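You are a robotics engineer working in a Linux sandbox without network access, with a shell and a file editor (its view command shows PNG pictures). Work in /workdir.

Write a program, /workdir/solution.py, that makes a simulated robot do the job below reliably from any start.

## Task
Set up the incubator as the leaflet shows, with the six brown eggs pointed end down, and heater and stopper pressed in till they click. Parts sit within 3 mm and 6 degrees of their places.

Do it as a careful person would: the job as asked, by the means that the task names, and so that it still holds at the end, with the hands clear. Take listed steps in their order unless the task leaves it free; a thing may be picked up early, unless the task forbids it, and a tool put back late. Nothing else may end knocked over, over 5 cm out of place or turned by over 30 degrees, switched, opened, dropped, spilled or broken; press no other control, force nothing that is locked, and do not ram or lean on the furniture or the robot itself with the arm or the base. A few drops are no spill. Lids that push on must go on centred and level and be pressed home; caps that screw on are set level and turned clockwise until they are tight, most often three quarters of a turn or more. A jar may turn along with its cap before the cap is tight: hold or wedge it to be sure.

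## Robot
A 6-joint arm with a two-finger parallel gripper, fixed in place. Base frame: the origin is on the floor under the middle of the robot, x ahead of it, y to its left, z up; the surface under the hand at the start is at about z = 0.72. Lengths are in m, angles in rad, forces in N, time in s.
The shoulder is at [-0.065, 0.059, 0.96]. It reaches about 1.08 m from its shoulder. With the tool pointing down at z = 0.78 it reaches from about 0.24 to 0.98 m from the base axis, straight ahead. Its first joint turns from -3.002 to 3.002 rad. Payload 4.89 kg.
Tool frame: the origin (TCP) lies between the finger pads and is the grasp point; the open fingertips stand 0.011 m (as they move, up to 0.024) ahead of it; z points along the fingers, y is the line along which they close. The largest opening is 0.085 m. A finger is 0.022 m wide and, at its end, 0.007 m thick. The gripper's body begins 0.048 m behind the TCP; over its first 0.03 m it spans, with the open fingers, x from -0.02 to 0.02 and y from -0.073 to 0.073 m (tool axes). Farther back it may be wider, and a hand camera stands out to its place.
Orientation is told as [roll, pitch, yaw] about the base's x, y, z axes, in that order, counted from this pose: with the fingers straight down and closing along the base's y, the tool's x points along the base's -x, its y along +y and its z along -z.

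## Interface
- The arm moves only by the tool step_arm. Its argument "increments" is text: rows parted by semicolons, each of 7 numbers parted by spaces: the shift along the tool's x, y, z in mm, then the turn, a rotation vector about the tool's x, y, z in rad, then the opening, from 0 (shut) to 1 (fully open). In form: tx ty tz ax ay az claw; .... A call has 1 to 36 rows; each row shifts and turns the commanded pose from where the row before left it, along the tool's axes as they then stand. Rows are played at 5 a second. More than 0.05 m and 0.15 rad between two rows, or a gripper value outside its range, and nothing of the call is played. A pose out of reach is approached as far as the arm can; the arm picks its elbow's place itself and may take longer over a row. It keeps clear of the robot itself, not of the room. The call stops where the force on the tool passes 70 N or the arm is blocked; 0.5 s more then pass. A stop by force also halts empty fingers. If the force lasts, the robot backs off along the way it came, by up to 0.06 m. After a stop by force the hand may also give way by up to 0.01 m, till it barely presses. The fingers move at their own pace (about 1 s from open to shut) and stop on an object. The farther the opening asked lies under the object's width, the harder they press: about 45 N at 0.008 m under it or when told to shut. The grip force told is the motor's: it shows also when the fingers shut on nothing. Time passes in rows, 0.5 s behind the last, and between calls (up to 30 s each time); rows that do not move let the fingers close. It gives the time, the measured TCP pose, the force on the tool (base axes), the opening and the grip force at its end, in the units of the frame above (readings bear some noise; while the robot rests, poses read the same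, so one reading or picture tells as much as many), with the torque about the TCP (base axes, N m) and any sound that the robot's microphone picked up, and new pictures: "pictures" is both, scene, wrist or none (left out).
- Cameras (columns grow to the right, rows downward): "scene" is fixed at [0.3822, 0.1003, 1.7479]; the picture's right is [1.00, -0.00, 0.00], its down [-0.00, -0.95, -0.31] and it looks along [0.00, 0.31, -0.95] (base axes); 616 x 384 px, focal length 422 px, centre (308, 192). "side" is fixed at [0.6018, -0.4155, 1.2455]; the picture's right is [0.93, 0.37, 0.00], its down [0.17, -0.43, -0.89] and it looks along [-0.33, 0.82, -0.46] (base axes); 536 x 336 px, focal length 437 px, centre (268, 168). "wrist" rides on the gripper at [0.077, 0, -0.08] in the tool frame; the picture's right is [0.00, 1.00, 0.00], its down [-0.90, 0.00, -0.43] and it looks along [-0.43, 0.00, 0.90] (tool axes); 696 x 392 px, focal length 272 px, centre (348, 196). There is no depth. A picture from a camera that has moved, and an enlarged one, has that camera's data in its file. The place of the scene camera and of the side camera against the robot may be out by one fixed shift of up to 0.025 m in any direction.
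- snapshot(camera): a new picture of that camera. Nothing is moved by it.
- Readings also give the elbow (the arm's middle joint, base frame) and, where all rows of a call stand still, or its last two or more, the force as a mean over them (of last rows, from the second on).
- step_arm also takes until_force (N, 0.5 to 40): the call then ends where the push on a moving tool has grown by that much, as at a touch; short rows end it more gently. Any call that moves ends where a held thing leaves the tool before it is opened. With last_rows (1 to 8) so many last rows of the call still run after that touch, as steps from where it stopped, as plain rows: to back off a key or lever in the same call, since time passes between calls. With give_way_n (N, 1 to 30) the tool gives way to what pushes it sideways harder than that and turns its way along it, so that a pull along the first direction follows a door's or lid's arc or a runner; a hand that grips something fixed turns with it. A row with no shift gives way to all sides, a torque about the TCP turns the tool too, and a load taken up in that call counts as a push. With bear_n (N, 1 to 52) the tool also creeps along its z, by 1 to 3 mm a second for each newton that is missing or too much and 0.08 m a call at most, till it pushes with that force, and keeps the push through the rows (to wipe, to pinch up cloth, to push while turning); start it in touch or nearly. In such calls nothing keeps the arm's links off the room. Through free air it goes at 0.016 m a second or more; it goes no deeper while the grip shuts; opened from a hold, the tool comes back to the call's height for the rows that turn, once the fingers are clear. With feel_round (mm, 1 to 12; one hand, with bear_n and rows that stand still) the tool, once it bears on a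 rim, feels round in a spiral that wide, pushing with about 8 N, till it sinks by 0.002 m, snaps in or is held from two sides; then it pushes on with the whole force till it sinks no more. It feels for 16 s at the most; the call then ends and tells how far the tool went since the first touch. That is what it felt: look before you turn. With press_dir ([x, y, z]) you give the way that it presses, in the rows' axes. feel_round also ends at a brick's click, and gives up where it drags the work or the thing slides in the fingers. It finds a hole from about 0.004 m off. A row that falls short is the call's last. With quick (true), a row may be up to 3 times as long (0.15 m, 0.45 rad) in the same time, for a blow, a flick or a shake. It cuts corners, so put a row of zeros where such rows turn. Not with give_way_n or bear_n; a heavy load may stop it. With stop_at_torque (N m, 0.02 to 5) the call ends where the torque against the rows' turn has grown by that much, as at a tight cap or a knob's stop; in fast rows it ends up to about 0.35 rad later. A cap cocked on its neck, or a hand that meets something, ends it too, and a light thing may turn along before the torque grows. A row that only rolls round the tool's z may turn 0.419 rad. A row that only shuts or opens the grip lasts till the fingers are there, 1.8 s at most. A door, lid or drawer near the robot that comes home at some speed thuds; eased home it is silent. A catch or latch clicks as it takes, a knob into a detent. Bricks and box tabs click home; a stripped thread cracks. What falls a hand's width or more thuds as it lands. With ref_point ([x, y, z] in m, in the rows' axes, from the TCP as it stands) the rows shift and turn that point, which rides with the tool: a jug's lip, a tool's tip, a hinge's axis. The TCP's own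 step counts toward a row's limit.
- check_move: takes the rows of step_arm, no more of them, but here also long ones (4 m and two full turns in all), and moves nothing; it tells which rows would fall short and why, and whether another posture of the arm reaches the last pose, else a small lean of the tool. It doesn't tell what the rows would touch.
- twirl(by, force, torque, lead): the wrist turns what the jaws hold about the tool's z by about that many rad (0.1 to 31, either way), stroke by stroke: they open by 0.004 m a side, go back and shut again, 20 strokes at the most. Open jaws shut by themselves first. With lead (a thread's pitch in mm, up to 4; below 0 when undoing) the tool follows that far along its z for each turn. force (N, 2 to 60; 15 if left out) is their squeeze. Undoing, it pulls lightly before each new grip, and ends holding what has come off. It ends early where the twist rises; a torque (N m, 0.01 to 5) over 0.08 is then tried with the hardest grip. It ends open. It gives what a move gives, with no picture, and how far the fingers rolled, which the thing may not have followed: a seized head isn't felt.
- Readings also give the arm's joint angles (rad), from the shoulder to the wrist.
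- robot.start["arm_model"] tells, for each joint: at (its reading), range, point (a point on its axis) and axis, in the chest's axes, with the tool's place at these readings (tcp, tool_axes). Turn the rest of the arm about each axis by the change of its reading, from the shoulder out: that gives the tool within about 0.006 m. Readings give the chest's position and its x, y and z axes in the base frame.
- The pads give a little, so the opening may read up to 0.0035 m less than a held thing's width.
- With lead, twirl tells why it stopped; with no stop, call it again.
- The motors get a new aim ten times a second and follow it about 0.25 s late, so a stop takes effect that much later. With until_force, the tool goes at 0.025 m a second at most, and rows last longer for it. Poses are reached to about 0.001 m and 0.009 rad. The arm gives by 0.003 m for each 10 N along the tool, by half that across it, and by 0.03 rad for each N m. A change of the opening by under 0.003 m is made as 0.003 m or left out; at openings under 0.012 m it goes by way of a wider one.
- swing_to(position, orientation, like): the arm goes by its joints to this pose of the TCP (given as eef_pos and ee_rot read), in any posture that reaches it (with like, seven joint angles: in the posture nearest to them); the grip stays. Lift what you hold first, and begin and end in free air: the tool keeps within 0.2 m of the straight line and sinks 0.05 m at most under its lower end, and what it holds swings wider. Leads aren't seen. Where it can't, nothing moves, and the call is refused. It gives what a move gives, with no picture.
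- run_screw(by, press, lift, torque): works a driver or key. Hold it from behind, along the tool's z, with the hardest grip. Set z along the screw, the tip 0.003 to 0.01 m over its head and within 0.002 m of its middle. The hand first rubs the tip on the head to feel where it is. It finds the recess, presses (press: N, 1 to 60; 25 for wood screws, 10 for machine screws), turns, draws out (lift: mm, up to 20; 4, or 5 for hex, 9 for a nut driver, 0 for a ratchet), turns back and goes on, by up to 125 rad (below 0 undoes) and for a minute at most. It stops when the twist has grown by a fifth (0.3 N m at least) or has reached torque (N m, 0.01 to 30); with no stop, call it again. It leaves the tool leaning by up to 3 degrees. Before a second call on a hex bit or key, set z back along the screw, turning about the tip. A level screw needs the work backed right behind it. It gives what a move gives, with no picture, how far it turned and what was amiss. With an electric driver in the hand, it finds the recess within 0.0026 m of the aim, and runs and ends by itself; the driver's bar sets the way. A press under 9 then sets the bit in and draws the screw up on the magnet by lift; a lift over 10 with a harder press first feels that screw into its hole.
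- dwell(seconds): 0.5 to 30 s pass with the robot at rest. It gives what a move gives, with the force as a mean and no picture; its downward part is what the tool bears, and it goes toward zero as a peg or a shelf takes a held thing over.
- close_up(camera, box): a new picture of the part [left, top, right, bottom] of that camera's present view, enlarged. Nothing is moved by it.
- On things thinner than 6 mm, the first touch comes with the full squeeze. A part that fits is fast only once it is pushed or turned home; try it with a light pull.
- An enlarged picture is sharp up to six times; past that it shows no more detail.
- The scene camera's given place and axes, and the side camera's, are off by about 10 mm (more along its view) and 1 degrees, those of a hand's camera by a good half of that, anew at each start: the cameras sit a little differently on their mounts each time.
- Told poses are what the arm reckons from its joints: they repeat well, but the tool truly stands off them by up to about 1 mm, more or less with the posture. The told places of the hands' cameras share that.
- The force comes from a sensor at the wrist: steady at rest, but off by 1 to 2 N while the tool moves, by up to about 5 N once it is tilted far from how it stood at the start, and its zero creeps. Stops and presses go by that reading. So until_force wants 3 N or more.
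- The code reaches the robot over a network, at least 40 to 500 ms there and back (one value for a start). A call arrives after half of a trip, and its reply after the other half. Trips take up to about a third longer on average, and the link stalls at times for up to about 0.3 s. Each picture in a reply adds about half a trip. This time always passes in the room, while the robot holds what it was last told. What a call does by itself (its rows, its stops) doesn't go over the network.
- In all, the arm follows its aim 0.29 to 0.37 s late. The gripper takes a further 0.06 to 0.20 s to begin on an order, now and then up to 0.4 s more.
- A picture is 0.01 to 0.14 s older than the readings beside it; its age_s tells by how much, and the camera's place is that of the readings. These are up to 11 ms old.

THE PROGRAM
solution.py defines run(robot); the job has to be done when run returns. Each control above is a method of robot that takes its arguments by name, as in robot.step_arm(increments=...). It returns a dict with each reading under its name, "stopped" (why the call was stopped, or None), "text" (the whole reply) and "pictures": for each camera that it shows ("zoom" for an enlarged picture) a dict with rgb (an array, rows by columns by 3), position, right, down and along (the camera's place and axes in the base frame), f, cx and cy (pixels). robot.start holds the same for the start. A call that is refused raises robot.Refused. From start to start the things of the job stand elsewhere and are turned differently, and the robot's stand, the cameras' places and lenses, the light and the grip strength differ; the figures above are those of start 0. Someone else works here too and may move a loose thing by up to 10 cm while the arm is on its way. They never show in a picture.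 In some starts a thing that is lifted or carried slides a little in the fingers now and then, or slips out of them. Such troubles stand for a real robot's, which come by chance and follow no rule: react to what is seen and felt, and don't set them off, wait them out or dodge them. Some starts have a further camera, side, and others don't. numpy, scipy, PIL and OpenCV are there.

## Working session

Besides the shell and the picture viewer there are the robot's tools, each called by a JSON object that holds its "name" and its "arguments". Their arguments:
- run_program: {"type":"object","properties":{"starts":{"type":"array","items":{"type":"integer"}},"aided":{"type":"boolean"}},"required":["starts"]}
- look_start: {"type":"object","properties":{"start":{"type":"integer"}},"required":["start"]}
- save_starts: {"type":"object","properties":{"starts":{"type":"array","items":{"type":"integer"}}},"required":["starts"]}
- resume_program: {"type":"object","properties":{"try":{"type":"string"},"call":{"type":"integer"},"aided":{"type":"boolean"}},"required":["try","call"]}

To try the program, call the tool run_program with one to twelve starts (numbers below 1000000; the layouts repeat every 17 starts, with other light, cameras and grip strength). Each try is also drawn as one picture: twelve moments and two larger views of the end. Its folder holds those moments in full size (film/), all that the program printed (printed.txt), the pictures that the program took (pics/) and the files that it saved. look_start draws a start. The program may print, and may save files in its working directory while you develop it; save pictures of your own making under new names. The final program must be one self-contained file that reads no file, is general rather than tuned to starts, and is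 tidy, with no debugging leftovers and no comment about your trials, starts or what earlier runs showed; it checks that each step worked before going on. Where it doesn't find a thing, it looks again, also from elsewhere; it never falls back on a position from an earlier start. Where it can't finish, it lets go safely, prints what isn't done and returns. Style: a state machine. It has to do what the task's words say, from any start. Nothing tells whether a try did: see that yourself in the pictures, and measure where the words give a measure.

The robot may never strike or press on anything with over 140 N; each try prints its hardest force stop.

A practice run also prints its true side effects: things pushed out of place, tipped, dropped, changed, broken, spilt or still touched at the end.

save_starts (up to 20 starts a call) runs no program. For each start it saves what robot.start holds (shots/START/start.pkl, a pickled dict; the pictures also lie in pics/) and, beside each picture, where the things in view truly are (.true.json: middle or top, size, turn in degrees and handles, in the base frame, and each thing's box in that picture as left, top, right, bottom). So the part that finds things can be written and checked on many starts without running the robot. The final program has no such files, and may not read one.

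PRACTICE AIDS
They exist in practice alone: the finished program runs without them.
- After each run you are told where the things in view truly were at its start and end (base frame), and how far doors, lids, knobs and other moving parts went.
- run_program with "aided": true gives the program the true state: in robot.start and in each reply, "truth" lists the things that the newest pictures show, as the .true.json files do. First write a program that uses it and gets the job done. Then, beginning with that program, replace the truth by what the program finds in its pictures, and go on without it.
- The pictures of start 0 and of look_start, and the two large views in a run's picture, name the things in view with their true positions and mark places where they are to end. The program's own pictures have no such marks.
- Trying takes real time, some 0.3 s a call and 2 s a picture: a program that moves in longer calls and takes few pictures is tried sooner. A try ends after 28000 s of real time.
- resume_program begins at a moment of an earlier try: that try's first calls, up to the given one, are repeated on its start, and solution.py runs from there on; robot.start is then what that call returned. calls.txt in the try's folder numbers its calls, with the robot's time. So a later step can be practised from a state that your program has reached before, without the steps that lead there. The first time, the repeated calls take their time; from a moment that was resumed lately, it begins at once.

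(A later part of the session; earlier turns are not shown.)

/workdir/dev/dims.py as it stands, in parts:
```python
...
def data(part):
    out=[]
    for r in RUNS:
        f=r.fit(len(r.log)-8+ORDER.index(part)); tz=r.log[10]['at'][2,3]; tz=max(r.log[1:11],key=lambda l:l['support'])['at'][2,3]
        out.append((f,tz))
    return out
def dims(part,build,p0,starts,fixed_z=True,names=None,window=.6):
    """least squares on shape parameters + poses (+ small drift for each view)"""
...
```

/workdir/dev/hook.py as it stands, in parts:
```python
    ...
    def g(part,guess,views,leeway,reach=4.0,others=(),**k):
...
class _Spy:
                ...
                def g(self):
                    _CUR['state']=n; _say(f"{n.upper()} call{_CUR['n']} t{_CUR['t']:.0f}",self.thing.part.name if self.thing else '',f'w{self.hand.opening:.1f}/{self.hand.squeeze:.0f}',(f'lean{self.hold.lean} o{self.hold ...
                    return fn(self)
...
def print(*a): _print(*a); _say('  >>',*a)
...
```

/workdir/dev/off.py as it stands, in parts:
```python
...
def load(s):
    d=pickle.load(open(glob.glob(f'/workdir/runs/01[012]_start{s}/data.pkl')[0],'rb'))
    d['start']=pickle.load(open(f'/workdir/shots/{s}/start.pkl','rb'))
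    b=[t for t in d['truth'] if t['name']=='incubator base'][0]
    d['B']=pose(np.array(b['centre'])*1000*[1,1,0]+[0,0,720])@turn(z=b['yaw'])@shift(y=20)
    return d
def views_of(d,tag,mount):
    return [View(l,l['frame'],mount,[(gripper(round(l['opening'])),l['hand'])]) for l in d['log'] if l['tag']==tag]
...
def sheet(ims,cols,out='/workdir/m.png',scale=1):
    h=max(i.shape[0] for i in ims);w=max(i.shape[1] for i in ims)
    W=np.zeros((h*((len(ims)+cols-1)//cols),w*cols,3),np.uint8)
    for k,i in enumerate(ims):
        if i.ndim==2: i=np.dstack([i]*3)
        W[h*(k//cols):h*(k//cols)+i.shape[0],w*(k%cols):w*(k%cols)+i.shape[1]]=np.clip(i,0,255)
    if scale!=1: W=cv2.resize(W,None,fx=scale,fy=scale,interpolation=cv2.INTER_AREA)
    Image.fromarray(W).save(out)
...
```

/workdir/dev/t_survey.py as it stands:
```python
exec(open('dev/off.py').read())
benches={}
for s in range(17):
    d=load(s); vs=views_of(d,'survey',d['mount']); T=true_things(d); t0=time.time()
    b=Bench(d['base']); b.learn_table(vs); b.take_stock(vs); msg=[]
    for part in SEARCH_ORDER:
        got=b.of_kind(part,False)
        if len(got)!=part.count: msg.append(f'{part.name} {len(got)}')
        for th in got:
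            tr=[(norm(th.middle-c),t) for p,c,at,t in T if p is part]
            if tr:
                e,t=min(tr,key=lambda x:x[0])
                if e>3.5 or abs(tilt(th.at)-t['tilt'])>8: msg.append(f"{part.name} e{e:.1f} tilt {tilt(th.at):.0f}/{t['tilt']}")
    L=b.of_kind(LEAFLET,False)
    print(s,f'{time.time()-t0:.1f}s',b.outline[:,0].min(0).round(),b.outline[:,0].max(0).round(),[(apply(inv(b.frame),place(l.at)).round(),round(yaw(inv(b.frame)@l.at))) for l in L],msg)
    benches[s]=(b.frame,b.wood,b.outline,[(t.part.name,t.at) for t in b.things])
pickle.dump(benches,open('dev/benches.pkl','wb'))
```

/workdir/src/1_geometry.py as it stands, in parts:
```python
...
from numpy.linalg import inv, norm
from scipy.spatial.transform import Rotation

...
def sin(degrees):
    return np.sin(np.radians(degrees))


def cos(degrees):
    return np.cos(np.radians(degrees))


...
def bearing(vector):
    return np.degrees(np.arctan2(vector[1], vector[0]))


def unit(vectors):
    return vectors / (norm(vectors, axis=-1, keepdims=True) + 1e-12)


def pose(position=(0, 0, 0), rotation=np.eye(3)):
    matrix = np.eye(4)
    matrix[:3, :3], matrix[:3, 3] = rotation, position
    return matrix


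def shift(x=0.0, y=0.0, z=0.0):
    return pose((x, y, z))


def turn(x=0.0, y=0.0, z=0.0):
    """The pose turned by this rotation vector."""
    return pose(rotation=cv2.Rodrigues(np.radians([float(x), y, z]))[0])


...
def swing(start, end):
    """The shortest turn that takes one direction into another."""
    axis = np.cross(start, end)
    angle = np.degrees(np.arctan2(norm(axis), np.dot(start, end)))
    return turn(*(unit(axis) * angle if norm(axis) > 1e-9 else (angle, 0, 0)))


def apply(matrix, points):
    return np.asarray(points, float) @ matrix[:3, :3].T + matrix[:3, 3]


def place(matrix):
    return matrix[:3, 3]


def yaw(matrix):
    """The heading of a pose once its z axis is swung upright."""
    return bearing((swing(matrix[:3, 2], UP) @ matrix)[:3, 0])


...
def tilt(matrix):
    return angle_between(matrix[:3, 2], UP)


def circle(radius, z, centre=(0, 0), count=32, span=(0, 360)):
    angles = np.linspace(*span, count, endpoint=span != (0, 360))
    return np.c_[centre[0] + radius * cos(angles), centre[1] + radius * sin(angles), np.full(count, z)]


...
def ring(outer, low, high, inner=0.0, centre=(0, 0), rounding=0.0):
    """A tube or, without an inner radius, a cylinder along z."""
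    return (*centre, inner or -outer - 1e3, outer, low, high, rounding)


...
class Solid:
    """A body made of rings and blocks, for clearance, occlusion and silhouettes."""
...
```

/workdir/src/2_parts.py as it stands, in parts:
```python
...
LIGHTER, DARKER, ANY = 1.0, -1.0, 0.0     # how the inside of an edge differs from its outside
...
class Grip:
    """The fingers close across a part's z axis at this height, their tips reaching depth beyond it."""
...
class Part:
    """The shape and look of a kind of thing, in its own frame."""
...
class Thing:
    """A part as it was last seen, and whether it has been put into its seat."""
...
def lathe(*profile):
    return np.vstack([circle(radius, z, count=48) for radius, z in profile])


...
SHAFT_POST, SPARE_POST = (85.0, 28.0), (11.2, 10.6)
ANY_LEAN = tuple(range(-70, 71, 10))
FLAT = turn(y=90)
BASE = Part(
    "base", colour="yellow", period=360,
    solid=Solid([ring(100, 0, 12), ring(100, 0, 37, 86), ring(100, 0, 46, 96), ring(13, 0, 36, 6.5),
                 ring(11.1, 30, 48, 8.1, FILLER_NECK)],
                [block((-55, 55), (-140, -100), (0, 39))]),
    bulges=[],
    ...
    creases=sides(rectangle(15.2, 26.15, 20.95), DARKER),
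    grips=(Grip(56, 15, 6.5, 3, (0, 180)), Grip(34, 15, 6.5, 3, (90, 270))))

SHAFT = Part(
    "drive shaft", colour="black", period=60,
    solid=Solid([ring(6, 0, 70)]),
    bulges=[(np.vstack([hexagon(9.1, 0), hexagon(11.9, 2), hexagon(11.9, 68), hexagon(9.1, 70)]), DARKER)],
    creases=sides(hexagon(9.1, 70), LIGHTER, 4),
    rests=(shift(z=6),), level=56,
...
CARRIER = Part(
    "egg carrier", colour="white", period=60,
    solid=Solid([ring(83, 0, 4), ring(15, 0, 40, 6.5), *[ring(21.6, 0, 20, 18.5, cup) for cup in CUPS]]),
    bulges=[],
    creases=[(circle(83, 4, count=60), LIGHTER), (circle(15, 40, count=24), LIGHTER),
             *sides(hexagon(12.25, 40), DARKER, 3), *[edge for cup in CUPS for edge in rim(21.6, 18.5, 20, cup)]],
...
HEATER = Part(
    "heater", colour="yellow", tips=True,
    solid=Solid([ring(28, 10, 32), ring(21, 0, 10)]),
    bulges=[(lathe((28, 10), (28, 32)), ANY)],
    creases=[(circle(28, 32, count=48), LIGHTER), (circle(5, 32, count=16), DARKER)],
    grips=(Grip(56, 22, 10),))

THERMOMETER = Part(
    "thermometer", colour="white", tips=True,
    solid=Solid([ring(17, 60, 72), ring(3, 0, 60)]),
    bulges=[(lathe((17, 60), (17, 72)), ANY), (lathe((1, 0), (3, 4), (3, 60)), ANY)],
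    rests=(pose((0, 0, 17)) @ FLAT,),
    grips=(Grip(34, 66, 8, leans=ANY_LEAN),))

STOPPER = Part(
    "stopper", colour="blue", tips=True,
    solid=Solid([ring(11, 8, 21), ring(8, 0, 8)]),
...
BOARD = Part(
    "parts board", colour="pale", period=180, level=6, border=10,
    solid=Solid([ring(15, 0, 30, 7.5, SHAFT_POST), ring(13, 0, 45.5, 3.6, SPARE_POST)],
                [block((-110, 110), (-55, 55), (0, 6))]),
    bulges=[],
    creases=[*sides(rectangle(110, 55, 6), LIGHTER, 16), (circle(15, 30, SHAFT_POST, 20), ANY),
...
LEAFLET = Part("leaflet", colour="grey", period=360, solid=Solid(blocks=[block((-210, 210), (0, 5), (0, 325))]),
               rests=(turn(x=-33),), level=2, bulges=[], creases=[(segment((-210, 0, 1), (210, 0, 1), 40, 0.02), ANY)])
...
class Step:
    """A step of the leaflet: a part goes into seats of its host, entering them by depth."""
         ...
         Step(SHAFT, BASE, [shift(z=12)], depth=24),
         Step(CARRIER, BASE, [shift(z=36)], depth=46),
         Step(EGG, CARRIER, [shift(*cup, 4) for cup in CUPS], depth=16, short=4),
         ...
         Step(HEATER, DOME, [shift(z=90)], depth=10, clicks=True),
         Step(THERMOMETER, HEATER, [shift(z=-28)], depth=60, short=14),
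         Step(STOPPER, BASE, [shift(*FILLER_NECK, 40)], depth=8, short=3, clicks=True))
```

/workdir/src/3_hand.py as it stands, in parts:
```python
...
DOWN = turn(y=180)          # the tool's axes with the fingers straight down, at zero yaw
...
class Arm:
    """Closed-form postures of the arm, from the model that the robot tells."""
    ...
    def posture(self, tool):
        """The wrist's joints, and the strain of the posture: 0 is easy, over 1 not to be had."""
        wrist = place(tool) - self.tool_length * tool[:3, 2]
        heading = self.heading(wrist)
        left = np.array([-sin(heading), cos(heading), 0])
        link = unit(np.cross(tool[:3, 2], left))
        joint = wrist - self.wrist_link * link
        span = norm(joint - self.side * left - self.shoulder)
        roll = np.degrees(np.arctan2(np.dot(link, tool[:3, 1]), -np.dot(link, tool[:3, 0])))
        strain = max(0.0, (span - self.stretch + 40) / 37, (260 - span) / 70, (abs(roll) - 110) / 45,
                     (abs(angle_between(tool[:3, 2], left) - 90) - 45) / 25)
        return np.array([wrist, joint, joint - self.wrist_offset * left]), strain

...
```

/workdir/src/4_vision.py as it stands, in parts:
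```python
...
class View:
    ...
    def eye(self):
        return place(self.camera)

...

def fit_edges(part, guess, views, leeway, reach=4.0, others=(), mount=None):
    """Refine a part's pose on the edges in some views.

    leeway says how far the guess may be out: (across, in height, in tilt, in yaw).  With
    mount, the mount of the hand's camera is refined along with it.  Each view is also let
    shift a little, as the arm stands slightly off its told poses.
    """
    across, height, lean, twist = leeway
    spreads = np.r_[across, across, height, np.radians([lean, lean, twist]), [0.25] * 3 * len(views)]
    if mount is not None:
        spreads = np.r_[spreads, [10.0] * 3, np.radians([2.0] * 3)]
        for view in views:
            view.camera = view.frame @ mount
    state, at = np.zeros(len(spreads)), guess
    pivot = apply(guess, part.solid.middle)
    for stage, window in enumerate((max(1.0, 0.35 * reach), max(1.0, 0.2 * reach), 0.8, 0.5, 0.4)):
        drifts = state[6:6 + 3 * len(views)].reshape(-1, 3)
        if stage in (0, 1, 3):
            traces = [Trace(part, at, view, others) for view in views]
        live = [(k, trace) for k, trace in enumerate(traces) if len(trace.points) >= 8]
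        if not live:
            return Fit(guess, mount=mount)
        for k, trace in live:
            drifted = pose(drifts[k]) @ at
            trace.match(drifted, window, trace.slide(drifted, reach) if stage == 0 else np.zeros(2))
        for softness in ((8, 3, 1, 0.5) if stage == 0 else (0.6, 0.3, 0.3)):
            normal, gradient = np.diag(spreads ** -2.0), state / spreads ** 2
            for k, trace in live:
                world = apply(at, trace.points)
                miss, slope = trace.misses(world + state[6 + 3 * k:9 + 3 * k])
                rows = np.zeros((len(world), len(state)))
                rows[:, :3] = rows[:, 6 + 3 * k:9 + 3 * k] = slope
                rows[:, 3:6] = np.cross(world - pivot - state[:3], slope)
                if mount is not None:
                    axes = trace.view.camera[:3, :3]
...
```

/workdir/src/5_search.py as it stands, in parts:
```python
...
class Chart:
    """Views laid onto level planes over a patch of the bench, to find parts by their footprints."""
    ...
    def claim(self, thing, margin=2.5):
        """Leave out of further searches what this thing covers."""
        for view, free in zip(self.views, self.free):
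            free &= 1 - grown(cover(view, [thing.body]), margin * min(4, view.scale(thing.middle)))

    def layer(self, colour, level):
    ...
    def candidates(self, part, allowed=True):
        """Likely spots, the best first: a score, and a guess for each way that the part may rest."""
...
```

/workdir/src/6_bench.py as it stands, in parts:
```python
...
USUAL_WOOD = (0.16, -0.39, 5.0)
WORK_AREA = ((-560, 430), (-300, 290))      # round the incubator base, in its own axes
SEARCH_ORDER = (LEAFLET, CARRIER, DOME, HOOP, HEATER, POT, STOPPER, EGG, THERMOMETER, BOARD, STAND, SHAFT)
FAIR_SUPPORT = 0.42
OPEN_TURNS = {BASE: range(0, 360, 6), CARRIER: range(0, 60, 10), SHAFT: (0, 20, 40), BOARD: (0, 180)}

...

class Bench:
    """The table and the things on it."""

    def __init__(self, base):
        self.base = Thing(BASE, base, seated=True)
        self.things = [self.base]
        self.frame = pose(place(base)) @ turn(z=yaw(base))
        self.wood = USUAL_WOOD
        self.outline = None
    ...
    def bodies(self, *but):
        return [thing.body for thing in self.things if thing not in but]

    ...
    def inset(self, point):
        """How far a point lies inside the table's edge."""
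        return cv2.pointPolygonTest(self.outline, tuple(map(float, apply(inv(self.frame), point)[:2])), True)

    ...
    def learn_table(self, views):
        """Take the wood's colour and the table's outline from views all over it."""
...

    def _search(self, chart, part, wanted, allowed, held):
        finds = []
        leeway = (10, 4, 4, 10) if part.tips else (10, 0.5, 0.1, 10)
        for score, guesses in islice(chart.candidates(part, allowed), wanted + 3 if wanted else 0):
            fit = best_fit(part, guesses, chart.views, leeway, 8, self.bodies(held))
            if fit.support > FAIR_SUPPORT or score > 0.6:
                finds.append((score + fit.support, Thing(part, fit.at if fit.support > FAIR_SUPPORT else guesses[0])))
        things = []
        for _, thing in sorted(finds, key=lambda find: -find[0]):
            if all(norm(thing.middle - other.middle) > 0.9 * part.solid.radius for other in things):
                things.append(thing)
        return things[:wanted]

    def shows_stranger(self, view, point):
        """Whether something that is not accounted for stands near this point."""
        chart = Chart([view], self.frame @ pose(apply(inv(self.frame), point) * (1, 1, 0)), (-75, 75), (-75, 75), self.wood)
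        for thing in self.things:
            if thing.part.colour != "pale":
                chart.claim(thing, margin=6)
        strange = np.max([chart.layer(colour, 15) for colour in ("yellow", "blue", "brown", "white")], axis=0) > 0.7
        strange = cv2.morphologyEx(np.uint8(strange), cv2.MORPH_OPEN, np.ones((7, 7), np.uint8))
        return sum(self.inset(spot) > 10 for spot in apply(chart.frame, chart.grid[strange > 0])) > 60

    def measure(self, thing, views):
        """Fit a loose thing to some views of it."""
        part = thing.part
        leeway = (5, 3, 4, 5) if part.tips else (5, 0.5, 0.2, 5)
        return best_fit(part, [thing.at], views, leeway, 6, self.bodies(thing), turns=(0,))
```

View /workdir/m.png

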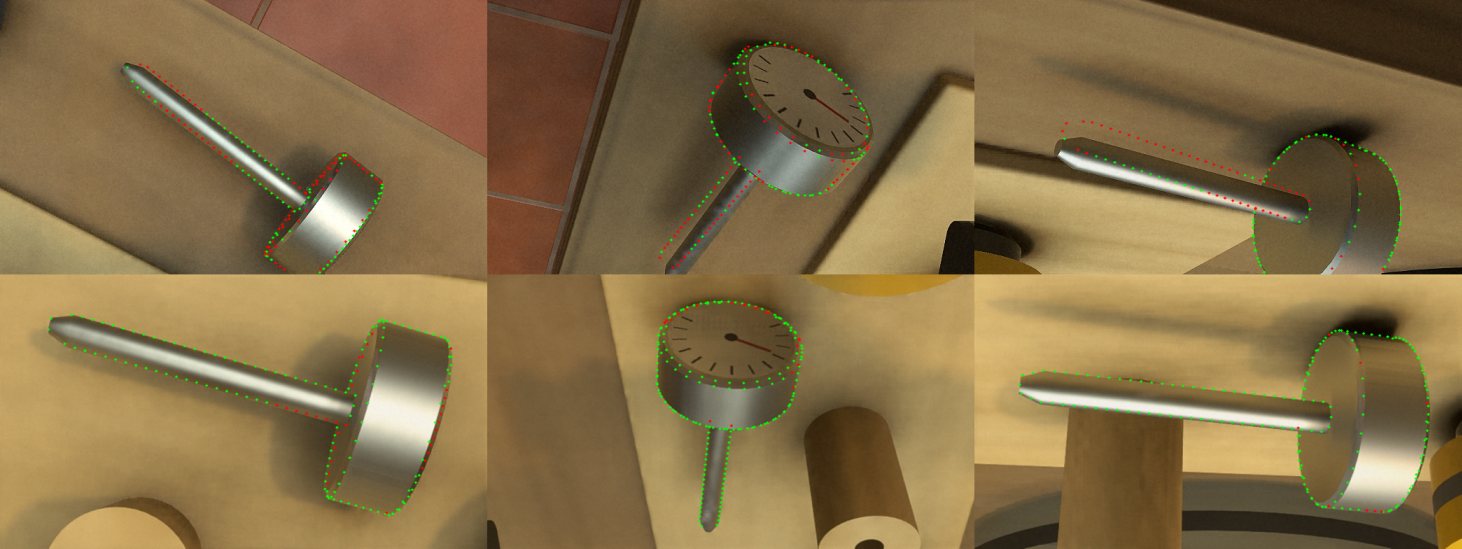

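```bash
cd /workdir && cat > /tmp/t.py <<'E'
exec(open('dev/dims.py').read())
def build(p):
    R,z0,z1,rs,rt,zt,ch,rd=p
    return replace(THERMOMETER,bulges=[(lathe((R-ch,z0),(R,z0+ch),(R,z1-ch),(R-ch,z1)),ANY),(lathe((rt,0),(rs,zt),(rs,z0)),ANY)],
       seams=[(circle(R,z0+ch),ANY),(circle(R,z1-ch),ANY)],creases=[(circle(rd,z1),ANY)])
p0=[17,58,71.5,3,1.5,4,.8,15.7]
D=data(THERMOMETER); P=build(p0); st=[]
for (f,tz),up in zip(D,(0,6)):
    m=apply(f.at,(0,0,66)); g=pose((m[0],m[1],tz+17+up))@turn(z=bearing(f.at[:3,2]))@FLAT@shift(z=-66)
    fs=[fit_edges(P,g@shift(z=d),f.views,(5,.4,.05,5),5,f.others) for d in (-12,-6,0,6,12)]
    print([round(x.support,2) for x in fs]); st.append(max(fs,key=lambda x:x.support).at)
P,ats,D=dims(THERMOMETER,build,p0,st,fixed_z=False,names='R z0 z1 rs rt zt ch rd'.split())
print([tz for f,tz in D],[apply(a,(0,0,66)) for a in ats])
E
python3 /tmp/t.py; grep -h -i "thermo" runs/014_start14/*.txt | head -5 | cut -c1-300; ls runs/014_start14
```

```text
[np.float64(0.31), np.float64(0.5), np.float64(0.49), np.float64(0.95), np.float64(0.95)]
[np.float64(0.46), np.float64(0.38), np.float64(0.92), np.float64(0.92), np.float64(0.46)]
thermometer {'R': 16.94, 'z0': 57.9, 'z1': 71.87, 'rs': 2.95, 'rt': 1.52, 'zt': 4.09, 'ch': 0.95, 'rd': 15.95} [(array([ 89. , 538.2, 737. ]), np.float64(90.0)), (array([287.7, 503.6, 742.1]), np.float64(89.9))]
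[np.float64(720.0913661714964), np.float64(718.7105205983792)] [array([ 71.21, 562.3 , 736.97]), array([269.8 , 527.67, 742.17])]
calls.txt
film
film.png
fits.pkl
log.txt
pics
printed.txt
solution.py
```

```bash
cd /workdir && python3 - <<'E'
s=open('src/2_parts.py').read()
old=s[s.index('THERMOMETER = Part('):s.index('STOPPER = Part(')]
s=s.replace(old,'''THERMOMETER = Part(
    "thermometer", colour="white", tips=True,
    solid=Solid([ring(17, 58, 72), ring(3, 0, 58)]),
    bulges=[(lathe((16, 58), (17, 59), (17, 71), (16, 72)), ANY), (lathe((1.5, 0), (3, 4), (3, 58)), ANY)],
    creases=[(circle(16, 72), ANY)], seams=[(circle(17, 59), ANY), (circle(17, 71), ANY)],
    rests=(pose((0, 0, 17)) @ FLAT,),
    grips=(Grip(34, 65, 8, leans=ANY_LEAN),))

''')
s=s.replace("ANY_LEAN = tuple(range(-70, 71, 10))","ANY_LEAN = tuple(range(-170, 181, 10))")
s=s.replace("grips=(Grip(56, 15, 6.5, 3, (0, 180)), Grip(34, 15, 6.5, 3, (90, 270))))",
"grips=(Grip(55.7, 15, 6, 3, (0, 180)), Grip(33.9, 15, 6, 3, (90, 270)),\n           Grip(55.7, 17, 3.5, 3, (0, 180)), Grip(33.9, 17, 3.5, 3, (90, 270))))")
s=s.replace("Step(CARRIER, BASE, [shift(z=36)], depth=46)","Step(CARRIER, SHAFT, [shift(z=24)], depth=46)")
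s=s.replace("Step(THERMOMETER, HEATER, [shift(z=-28)], depth=60, short=14)","Step(THERMOMETER, HEATER, [shift(z=-26)], depth=58, short=14)")
open('src/2_parts.py','w').write(s)

s=open('src/4_vision.py').read()
s=s.replace('''def fit_edges(part, guess, views, leeway, reach=4.0, others=(), mount=None):
    """Refine a part's pose on the edges in some views.

    leeway says how far the guess may be out: (across, in height, in tilt, in yaw).  With
    mount, the mount of the hand's camera is refined along with it.  Each view is also let
    shift a little, as the arm stands slightly off its told poses.
    """
    across, height, lean, twist = leeway
    spreads = np.r_[across, across, height, np.radians([lean, lean, twist]), [0.25] * 3 * len(views)]
    if mount is not None:
        spreads = np.r_[spreads, [10.0] * 3, np.radians([2.0] * 3)]
        for view in views:
            view.camera = view.frame @ mount
    state, at = np.zeros(len(spreads)), guess
''','''def leeway(shifts, turns, axes=np.eye(3)):
    """The weights of a belief that a pose is out by about so much along and about some axes."""
    return block_diag(*[axes @ np.diag(np.square(1 / spreads)) @ axes.T
                        for spreads in (np.array(shifts, float), np.radians(turns))])


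RESTING = leeway((6, 6, 2), (0.02, 0.02, 8))
LEANING = leeway((6, 6, 3), (6, 6, 8))


def fit_edges(part, guess, views, belief, reach=4.0, others=(), mount=None):
    """Refine a part's pose on the edges that lie within reach of it in some views.

    With mount, the mount of the hand's camera is refined along with it.  Each view is
    also let shift a little, as the arm stands slightly off its told poses.
    """
    belief = block_diag(belief, np.eye(3 * len(views)) / 0.25 ** 2)
    if mount is not None:
        belief = block_diag(belief, leeway((10, 10, 10), (2, 2, 2)))
        for view in views:
            view.camera = view.frame @ mount
    state, at = np.zeros(len(belief)), guess
''')
s=s.replace("normal, gradient = np.diag(spreads ** -2.0), state / spreads ** 2","normal, gradient = belief.copy(), belief @ state")
s=s.rstrip('\n')+'''


def best_of(fits):
    return max(fits, key=lambda fit: fit.support)


OPEN_TURNS = {BASE: range(0, 360, 6), CARRIER: range(0, 60, 10), SHAFT: (0, 20, 40), BOARD: (0, 180)}


def variants(part, guess):
    """The poses that a footprint leaves open."""
    if tilt(guess) < 45:
        return [guess @ turn(z=angle) for angle in OPEN_TURNS.get(part, (0,))]
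    middle = pose(apply(guess, part.solid.middle))
    return [guess, guess @ shift(z=-7), guess @ shift(z=7), middle @ turn(z=180) @ inv(middle) @ guess]


def rested(part, at):
    """The pose turned about its middle into the nearest way of resting."""
    rest = min(part.rests, key=lambda rest: abs(tilt(rest) - tilt(at)))
    heading = bearing(at[:3, 2]) - bearing(rest[:3, 2])
    middle = pose(apply(at, part.solid.middle))
    return middle @ swing(at[:3, 2], (turn(z=heading) @ rest)[:3, 2]) @ inv(middle) @ at


def settle(part, guesses, views, reach, others=(), leaning=()):
    """The best fit of a part that rests as in one of the guesses or, if that is clearly better, that leans."""
    fit = best_of(fit_edges(part, guess, views, RESTING, reach, others) for guess in guesses)
    fit = best_of([fit, fit_edges(part, fit.at, views, RESTING, reach / 2, others)])
    if leaning and fit.support < 0.93:
        other = best_of(fit_edges(part, guess, views, LEANING, reach, others) for guess in (fit.at, *leaning))
        other = best_of([other, fit_edges(part, other.at, views, LEANING, reach / 2, others)])
        if other.support > fit.support + 0.08:
            return other
    return fit
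'''
open('src/4_vision.py','w').write(s)
s=open('src/1_geometry.py').read()
s=s.replace("from scipy.spatial.transform","from scipy.linalg import block_diag\nfrom scipy.spatial.transform")
open('src/1_geometry.py','w').write(s)

s=open('src/6_bench.py').read()
s=s[:s.index("OPEN_TURNS = ")]+"\n\n"+s[s.index("class Bench:"):]
old=s[s.index("    def _search("):s.index("        things = []\n")]
s=s.replace(old,'''    def _search(self, chart, part, wanted, allowed, held):
        finds = []
        for score, guesses in islice(chart.candidates(part, allowed), wanted + 3 if wanted else 0):
            starts = [start for guess in guesses for start in variants(part, guess)]
            fit = settle(part, starts, chart.views, 8, self.bodies(held), guesses[:part is HEATER])
            if fit.support > FAIR_SUPPORT or score > 0.6:
                finds.append((score + fit.support, Thing(part, fit.at if fit.support > FAIR_SUPPORT else guesses[0])))
''')
s=s[:s.index("    def measure(")]+'''    def measure(self, thing, views):
        """Fit a loose thing to some views of it."""
        part = thing.part
        level = rested(part, thing.at)
        guesses = variants(part, level) if tilt(level) > 45 else [level]
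        return settle(part, guesses, views, 6, self.bodies(thing), [thing.at])
'''
open('src/6_bench.py','w').write(s)
E
sed -i 's/^fit_edges=_wrapfit.*/fit_edges=_wrapfit(fit_edges,"fit")/' dev/hook.py
python3 dev/t_survey.py
```

```text
0 8.0s [-508. -249.] [379. 290.] [(array([-16., 195.,   0.]), 2)] ['egg e3.8 tilt 0/0']
1 8.0s [-506. -249.] [379. 290.] [(array([109., 205.,   1.]), 1)] ['egg carrier e3.7 tilt 0/0', 'water pot e4.3 tilt 0/0', 'egg e8.4 tilt 81/2']
2 7.4s [-503. -249.] [378. 290.] [(array([ 23., 217.,   2.]), 7)] ['heater e3.9 tilt 0/14', 'water pot e6.3 tilt 0/0']
3 8.3s [-506. -228.] [376. 290.] [] ['leaflet 0', 'water pot e3.9 tilt 0/0', 'egg e3.6 tilt 0/0']
4 8.3s [-504. -248.] [379. 290.] [(array([-51., 187.,   0.]), 2)] ['water pot e3.6 tilt 0/0']
5 9.0s [-502. -248.] [378. 290.] [] ['leaflet 0', 'egg e3.7 tilt 0/0']
6 7.4s [-503. -250.] [372. 290.] [(array([ 31., 210.,   1.]), 2)] ['thermometer e3.7 tilt 90/90']
7 7.9s [-502. -246.] [378. 290.] [(array([-36., 211.,   1.]), -2)] []
8 8.2s [-504. -237.] [373. 290.] [] ['leaflet 0', 'egg e6.6 tilt 81/0', 'thermometer e3.5 tilt 90/76']
9 7.7s [-506. -249.] [378. 290.] [(array([ 21., 185.,   1.]), 1)] ['water pot e3.6 tilt 0/0', 'water pot e5.5 tilt 0/0']
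10 8.3s [-502. -255.] [373. 290.] [(array([ 31., 204.,   0.]), 4)] []
11 7.6s [-503. -248.] [378. 290.] [(array([ -7., 186.,   0.]), -1)] ['thermometer e6.3 tilt 90/90']
12 8.1s [-506. -248.] [379. 290.] [(array([ 41., 195.,  -0.]), 1)] ['water pot e4.2 tilt 0/0']
13 8.0s [-502. -248.] [379. 290.] [(array([-73., 213.,   0.]), -6)] ['thermometer e5.7 tilt 90/90']
14 8.5s [-494. -246.] [376. 290.] [(array([ 63., 191.,   0.]), 0)] ['egg e1.5 tilt 81/0']
15 8.0s [-506. -248.] [378. 290.] [(array([ -2., 203.,  -0.]), 3)] []
16 8.3s [-504. -255.] [373. 290.] [(array([ 52., 207.,   0.]), -2)] []
```

```bash
cd /workdir && cat > /tmp/t.py <<'E'
exec(open('dev/off.py').read())
ims=[]
for s in (3,5,8,4):
    d=load(s); vs=views_of(d,'survey',d['mount'])
    b=Bench(d['base']); b.learn_table(vs)
    ch=Chart(vs,b.frame,*WORK_AREA,b.wood); ch.claim(b.base)
    for sc,g in islice(ch.candidates(LEAFLET),3):
        f=settle(LEAFLET,g,vs,8); l=inv(b.frame)@g[0]; l2=inv(b.frame)@f.at
        print(s,round(sc,2),place(l),round(yaw(l)),round(f.support,2),place(l2),round(yaw(l2)))
    ims.append(ch.layer('grey',2)[::-1]*255)
sheet(ims,2,scale=.8)
E
python3 /tmp/t.py
```

```text
3 0.26 [-158.  -300.6    0. ] 0 0.0 [-158.  -300.6    0. ] 0
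3 0.25 [144.35 -33.27   0.  ] 24 0.37 [144.32 -30.45   1.36] 25
3 0.24 [-322.76   -4.98    0.  ] 3 0.29 [-323.55   -7.02   -0.05] 2
5 0.25 [100.65  74.73   0.  ] -24 0.33 [104.57  81.6    0.35] -23
5 0.24 [-322.33  -17.49    0.  ] 9 0.3 [-320.58  -18.19   -0.13] 10
5 0.22 [-179.  -300.6    0. ] 0 0.0 [-179.  -300.6    0. ] 0
8 0.24 [-174.5 -300.6    0. ] 0 0.0 [-174.5 -300.6    0. ] 0
8 0.24 [-339.26  -21.48    0.  ] 3 0.33 [-342.65  -19.16   -0.03] 1
8 0.23 [133.63 -49.23   0.  ] 27 0.31 [128.68 -38.79  -2.2 ] 27
4 0.38 [-53.  185.4   0. ] 0 1.0 [-50.52 187.5    0.43] 2
4 0.25 [148.63 -67.23   0.  ] 27 0.28 [146.81 -61.5    3.09] 28
4 0.24 [-177.5 -300.6    0. ] 0 0.0 [-177.5 -300.6    0. ] 0
```

View /workdir/m.png

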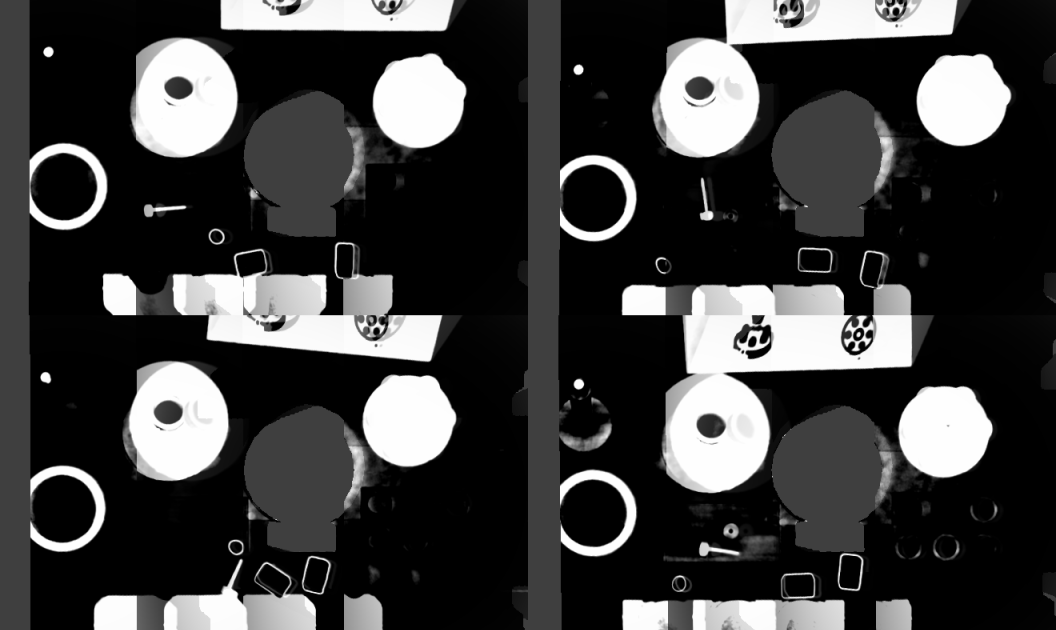

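```bash
cd /workdir && sed -i 's/WORK_AREA = ((-560, 430), (-300, 290))/WORK_AREA = ((-560, 430), (-300, 370))/' src/6_bench.py && python3 - <<'E'
s=open('src/6_bench.py').read()
s=s[:s.index("    def shows_stranger(")]+'''    def chart_round(self, view, point, half):
        return Chart([view], self.frame @ pose(apply(inv(self.frame), point) * (1, 1, 0)),
                     (-half, half), (-half, half), self.wood)

    def shows_stranger(self, view, point):
        """Whether something that is not accounted for stands near this point."""
        chart = self.chart_round(view, point, 75)
        for thing in self.things:
            if thing.part.colour != "pale":
                chart.claim(thing, margin=6)
        strange = np.max([chart.layer(colour, 15) for colour in ("yellow", "blue", "brown", "white")], axis=0) > 0.7
        strange = cv2.morphologyEx(np.uint8(strange), cv2.MORPH_OPEN, np.ones((7, 7), np.uint8))
        return sum(self.inset(spot) > 10 for spot in apply(chart.frame, chart.grid[strange > 0])) > 60

    def identify(self, thing, whole, close):
        """Fit a loose thing to a picture from above and its close-up, in each way that it may rest."""
        part = thing.part
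        guesses = [rested(part, thing.at)]
        if len(part.rests) > 1:
            chart = self.chart_round(whole, thing.middle, part.solid.radius + 30)
            near = norm(chart.grid, axis=2) < 15
            guesses += [guess for _, found in islice(chart.candidates(part, near), 1) for guess in found]
        starts = [start for guess in guesses for start in variants(part, guess)]
        return settle(part, starts, [close], 9, self.bodies(thing), [thing.at])

    def measure(self, thing, views):
        """Refine the pose of a thing that is known well."""
        return settle(thing.part, [rested(thing.part, thing.at)], views, 5, self.bodies(thing), [thing.at])
'''
open('src/6_bench.py','w').write(s)

s=open('src/3_hand.py').read()
s=s.replace("(abs(roll) - 110) / 45","(abs(roll) - 110) / 57")
open('src/3_hand.py','w').write(s)
E
cat > /tmp/t.py <<'E'
exec(open('dev/off.py').read())
d=load(0); a=Arm(d['start'])
import random
for lean in ((0,0),(40,0),(0,40),(-40,0),(0,-40),(30,30)):
  out=[]
  for tw in (-160,-90,0,90,160):
    p=np.array([400,400,760.]); h=a.heading(p)
    tool=pose(p)@turn(z=h)@turn(*lean)@turn(z=tw)@DOWN
    wrist = place(tool) - a.tool_length * tool[:3, 2]; heading = a.heading(wrist); left = np.array([-sin(heading), cos(heading), 0]); link = unit(np.cross(tool[:3, 2], left))
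    roll = np.degrees(np.arctan2(np.dot(link, tool[:3, 1]), -np.dot(link, tool[:3, 0])))
    out.append((tw,round(roll)))
  print(lean,out)
E
python3 /tmp/t.py;  python3 dev/t_survey.py | cut -c1-100 | sed -n '4p;6p;9p'
```

```text
(0, 0) [(-160, 160), (-90, 90), (0, 0), (90, -90), (160, -160)]
(40, 0) [(-160, 137), (-90, 67), (0, -23), (90, -113), (160, 177)]
(0, 40) [(-160, 160), (-90, 90), (0, 0), (90, -90), (160, -160)]
(-40, 0) [(-160, -179), (-90, 111), (0, 21), (90, -69), (160, -139)]
(0, -40) [(-160, 160), (-90, 90), (0, 0), (90, -90), (160, -160)]
(30, 30) [(-160, 142), (-90, 72), (0, -18), (90, -108), (160, -178)]
3 8.1s [-506. -228.] [376. 369.] [(array([ 64., 235.,   0.]), 0)] ['water pot e3.9 tilt 0/0', 'egg e
5 9.8s [-502. -248.] [378. 369.] [(array([ 23., 217.,   1.]), 3)] ['egg e3.7 tilt 0/0']
8 8.6s [-504. -237.] [373. 369.] [(array([ 37., 225.,   0.]), -6)] ['egg e6.6 tilt 81/0', 'thermomet
```

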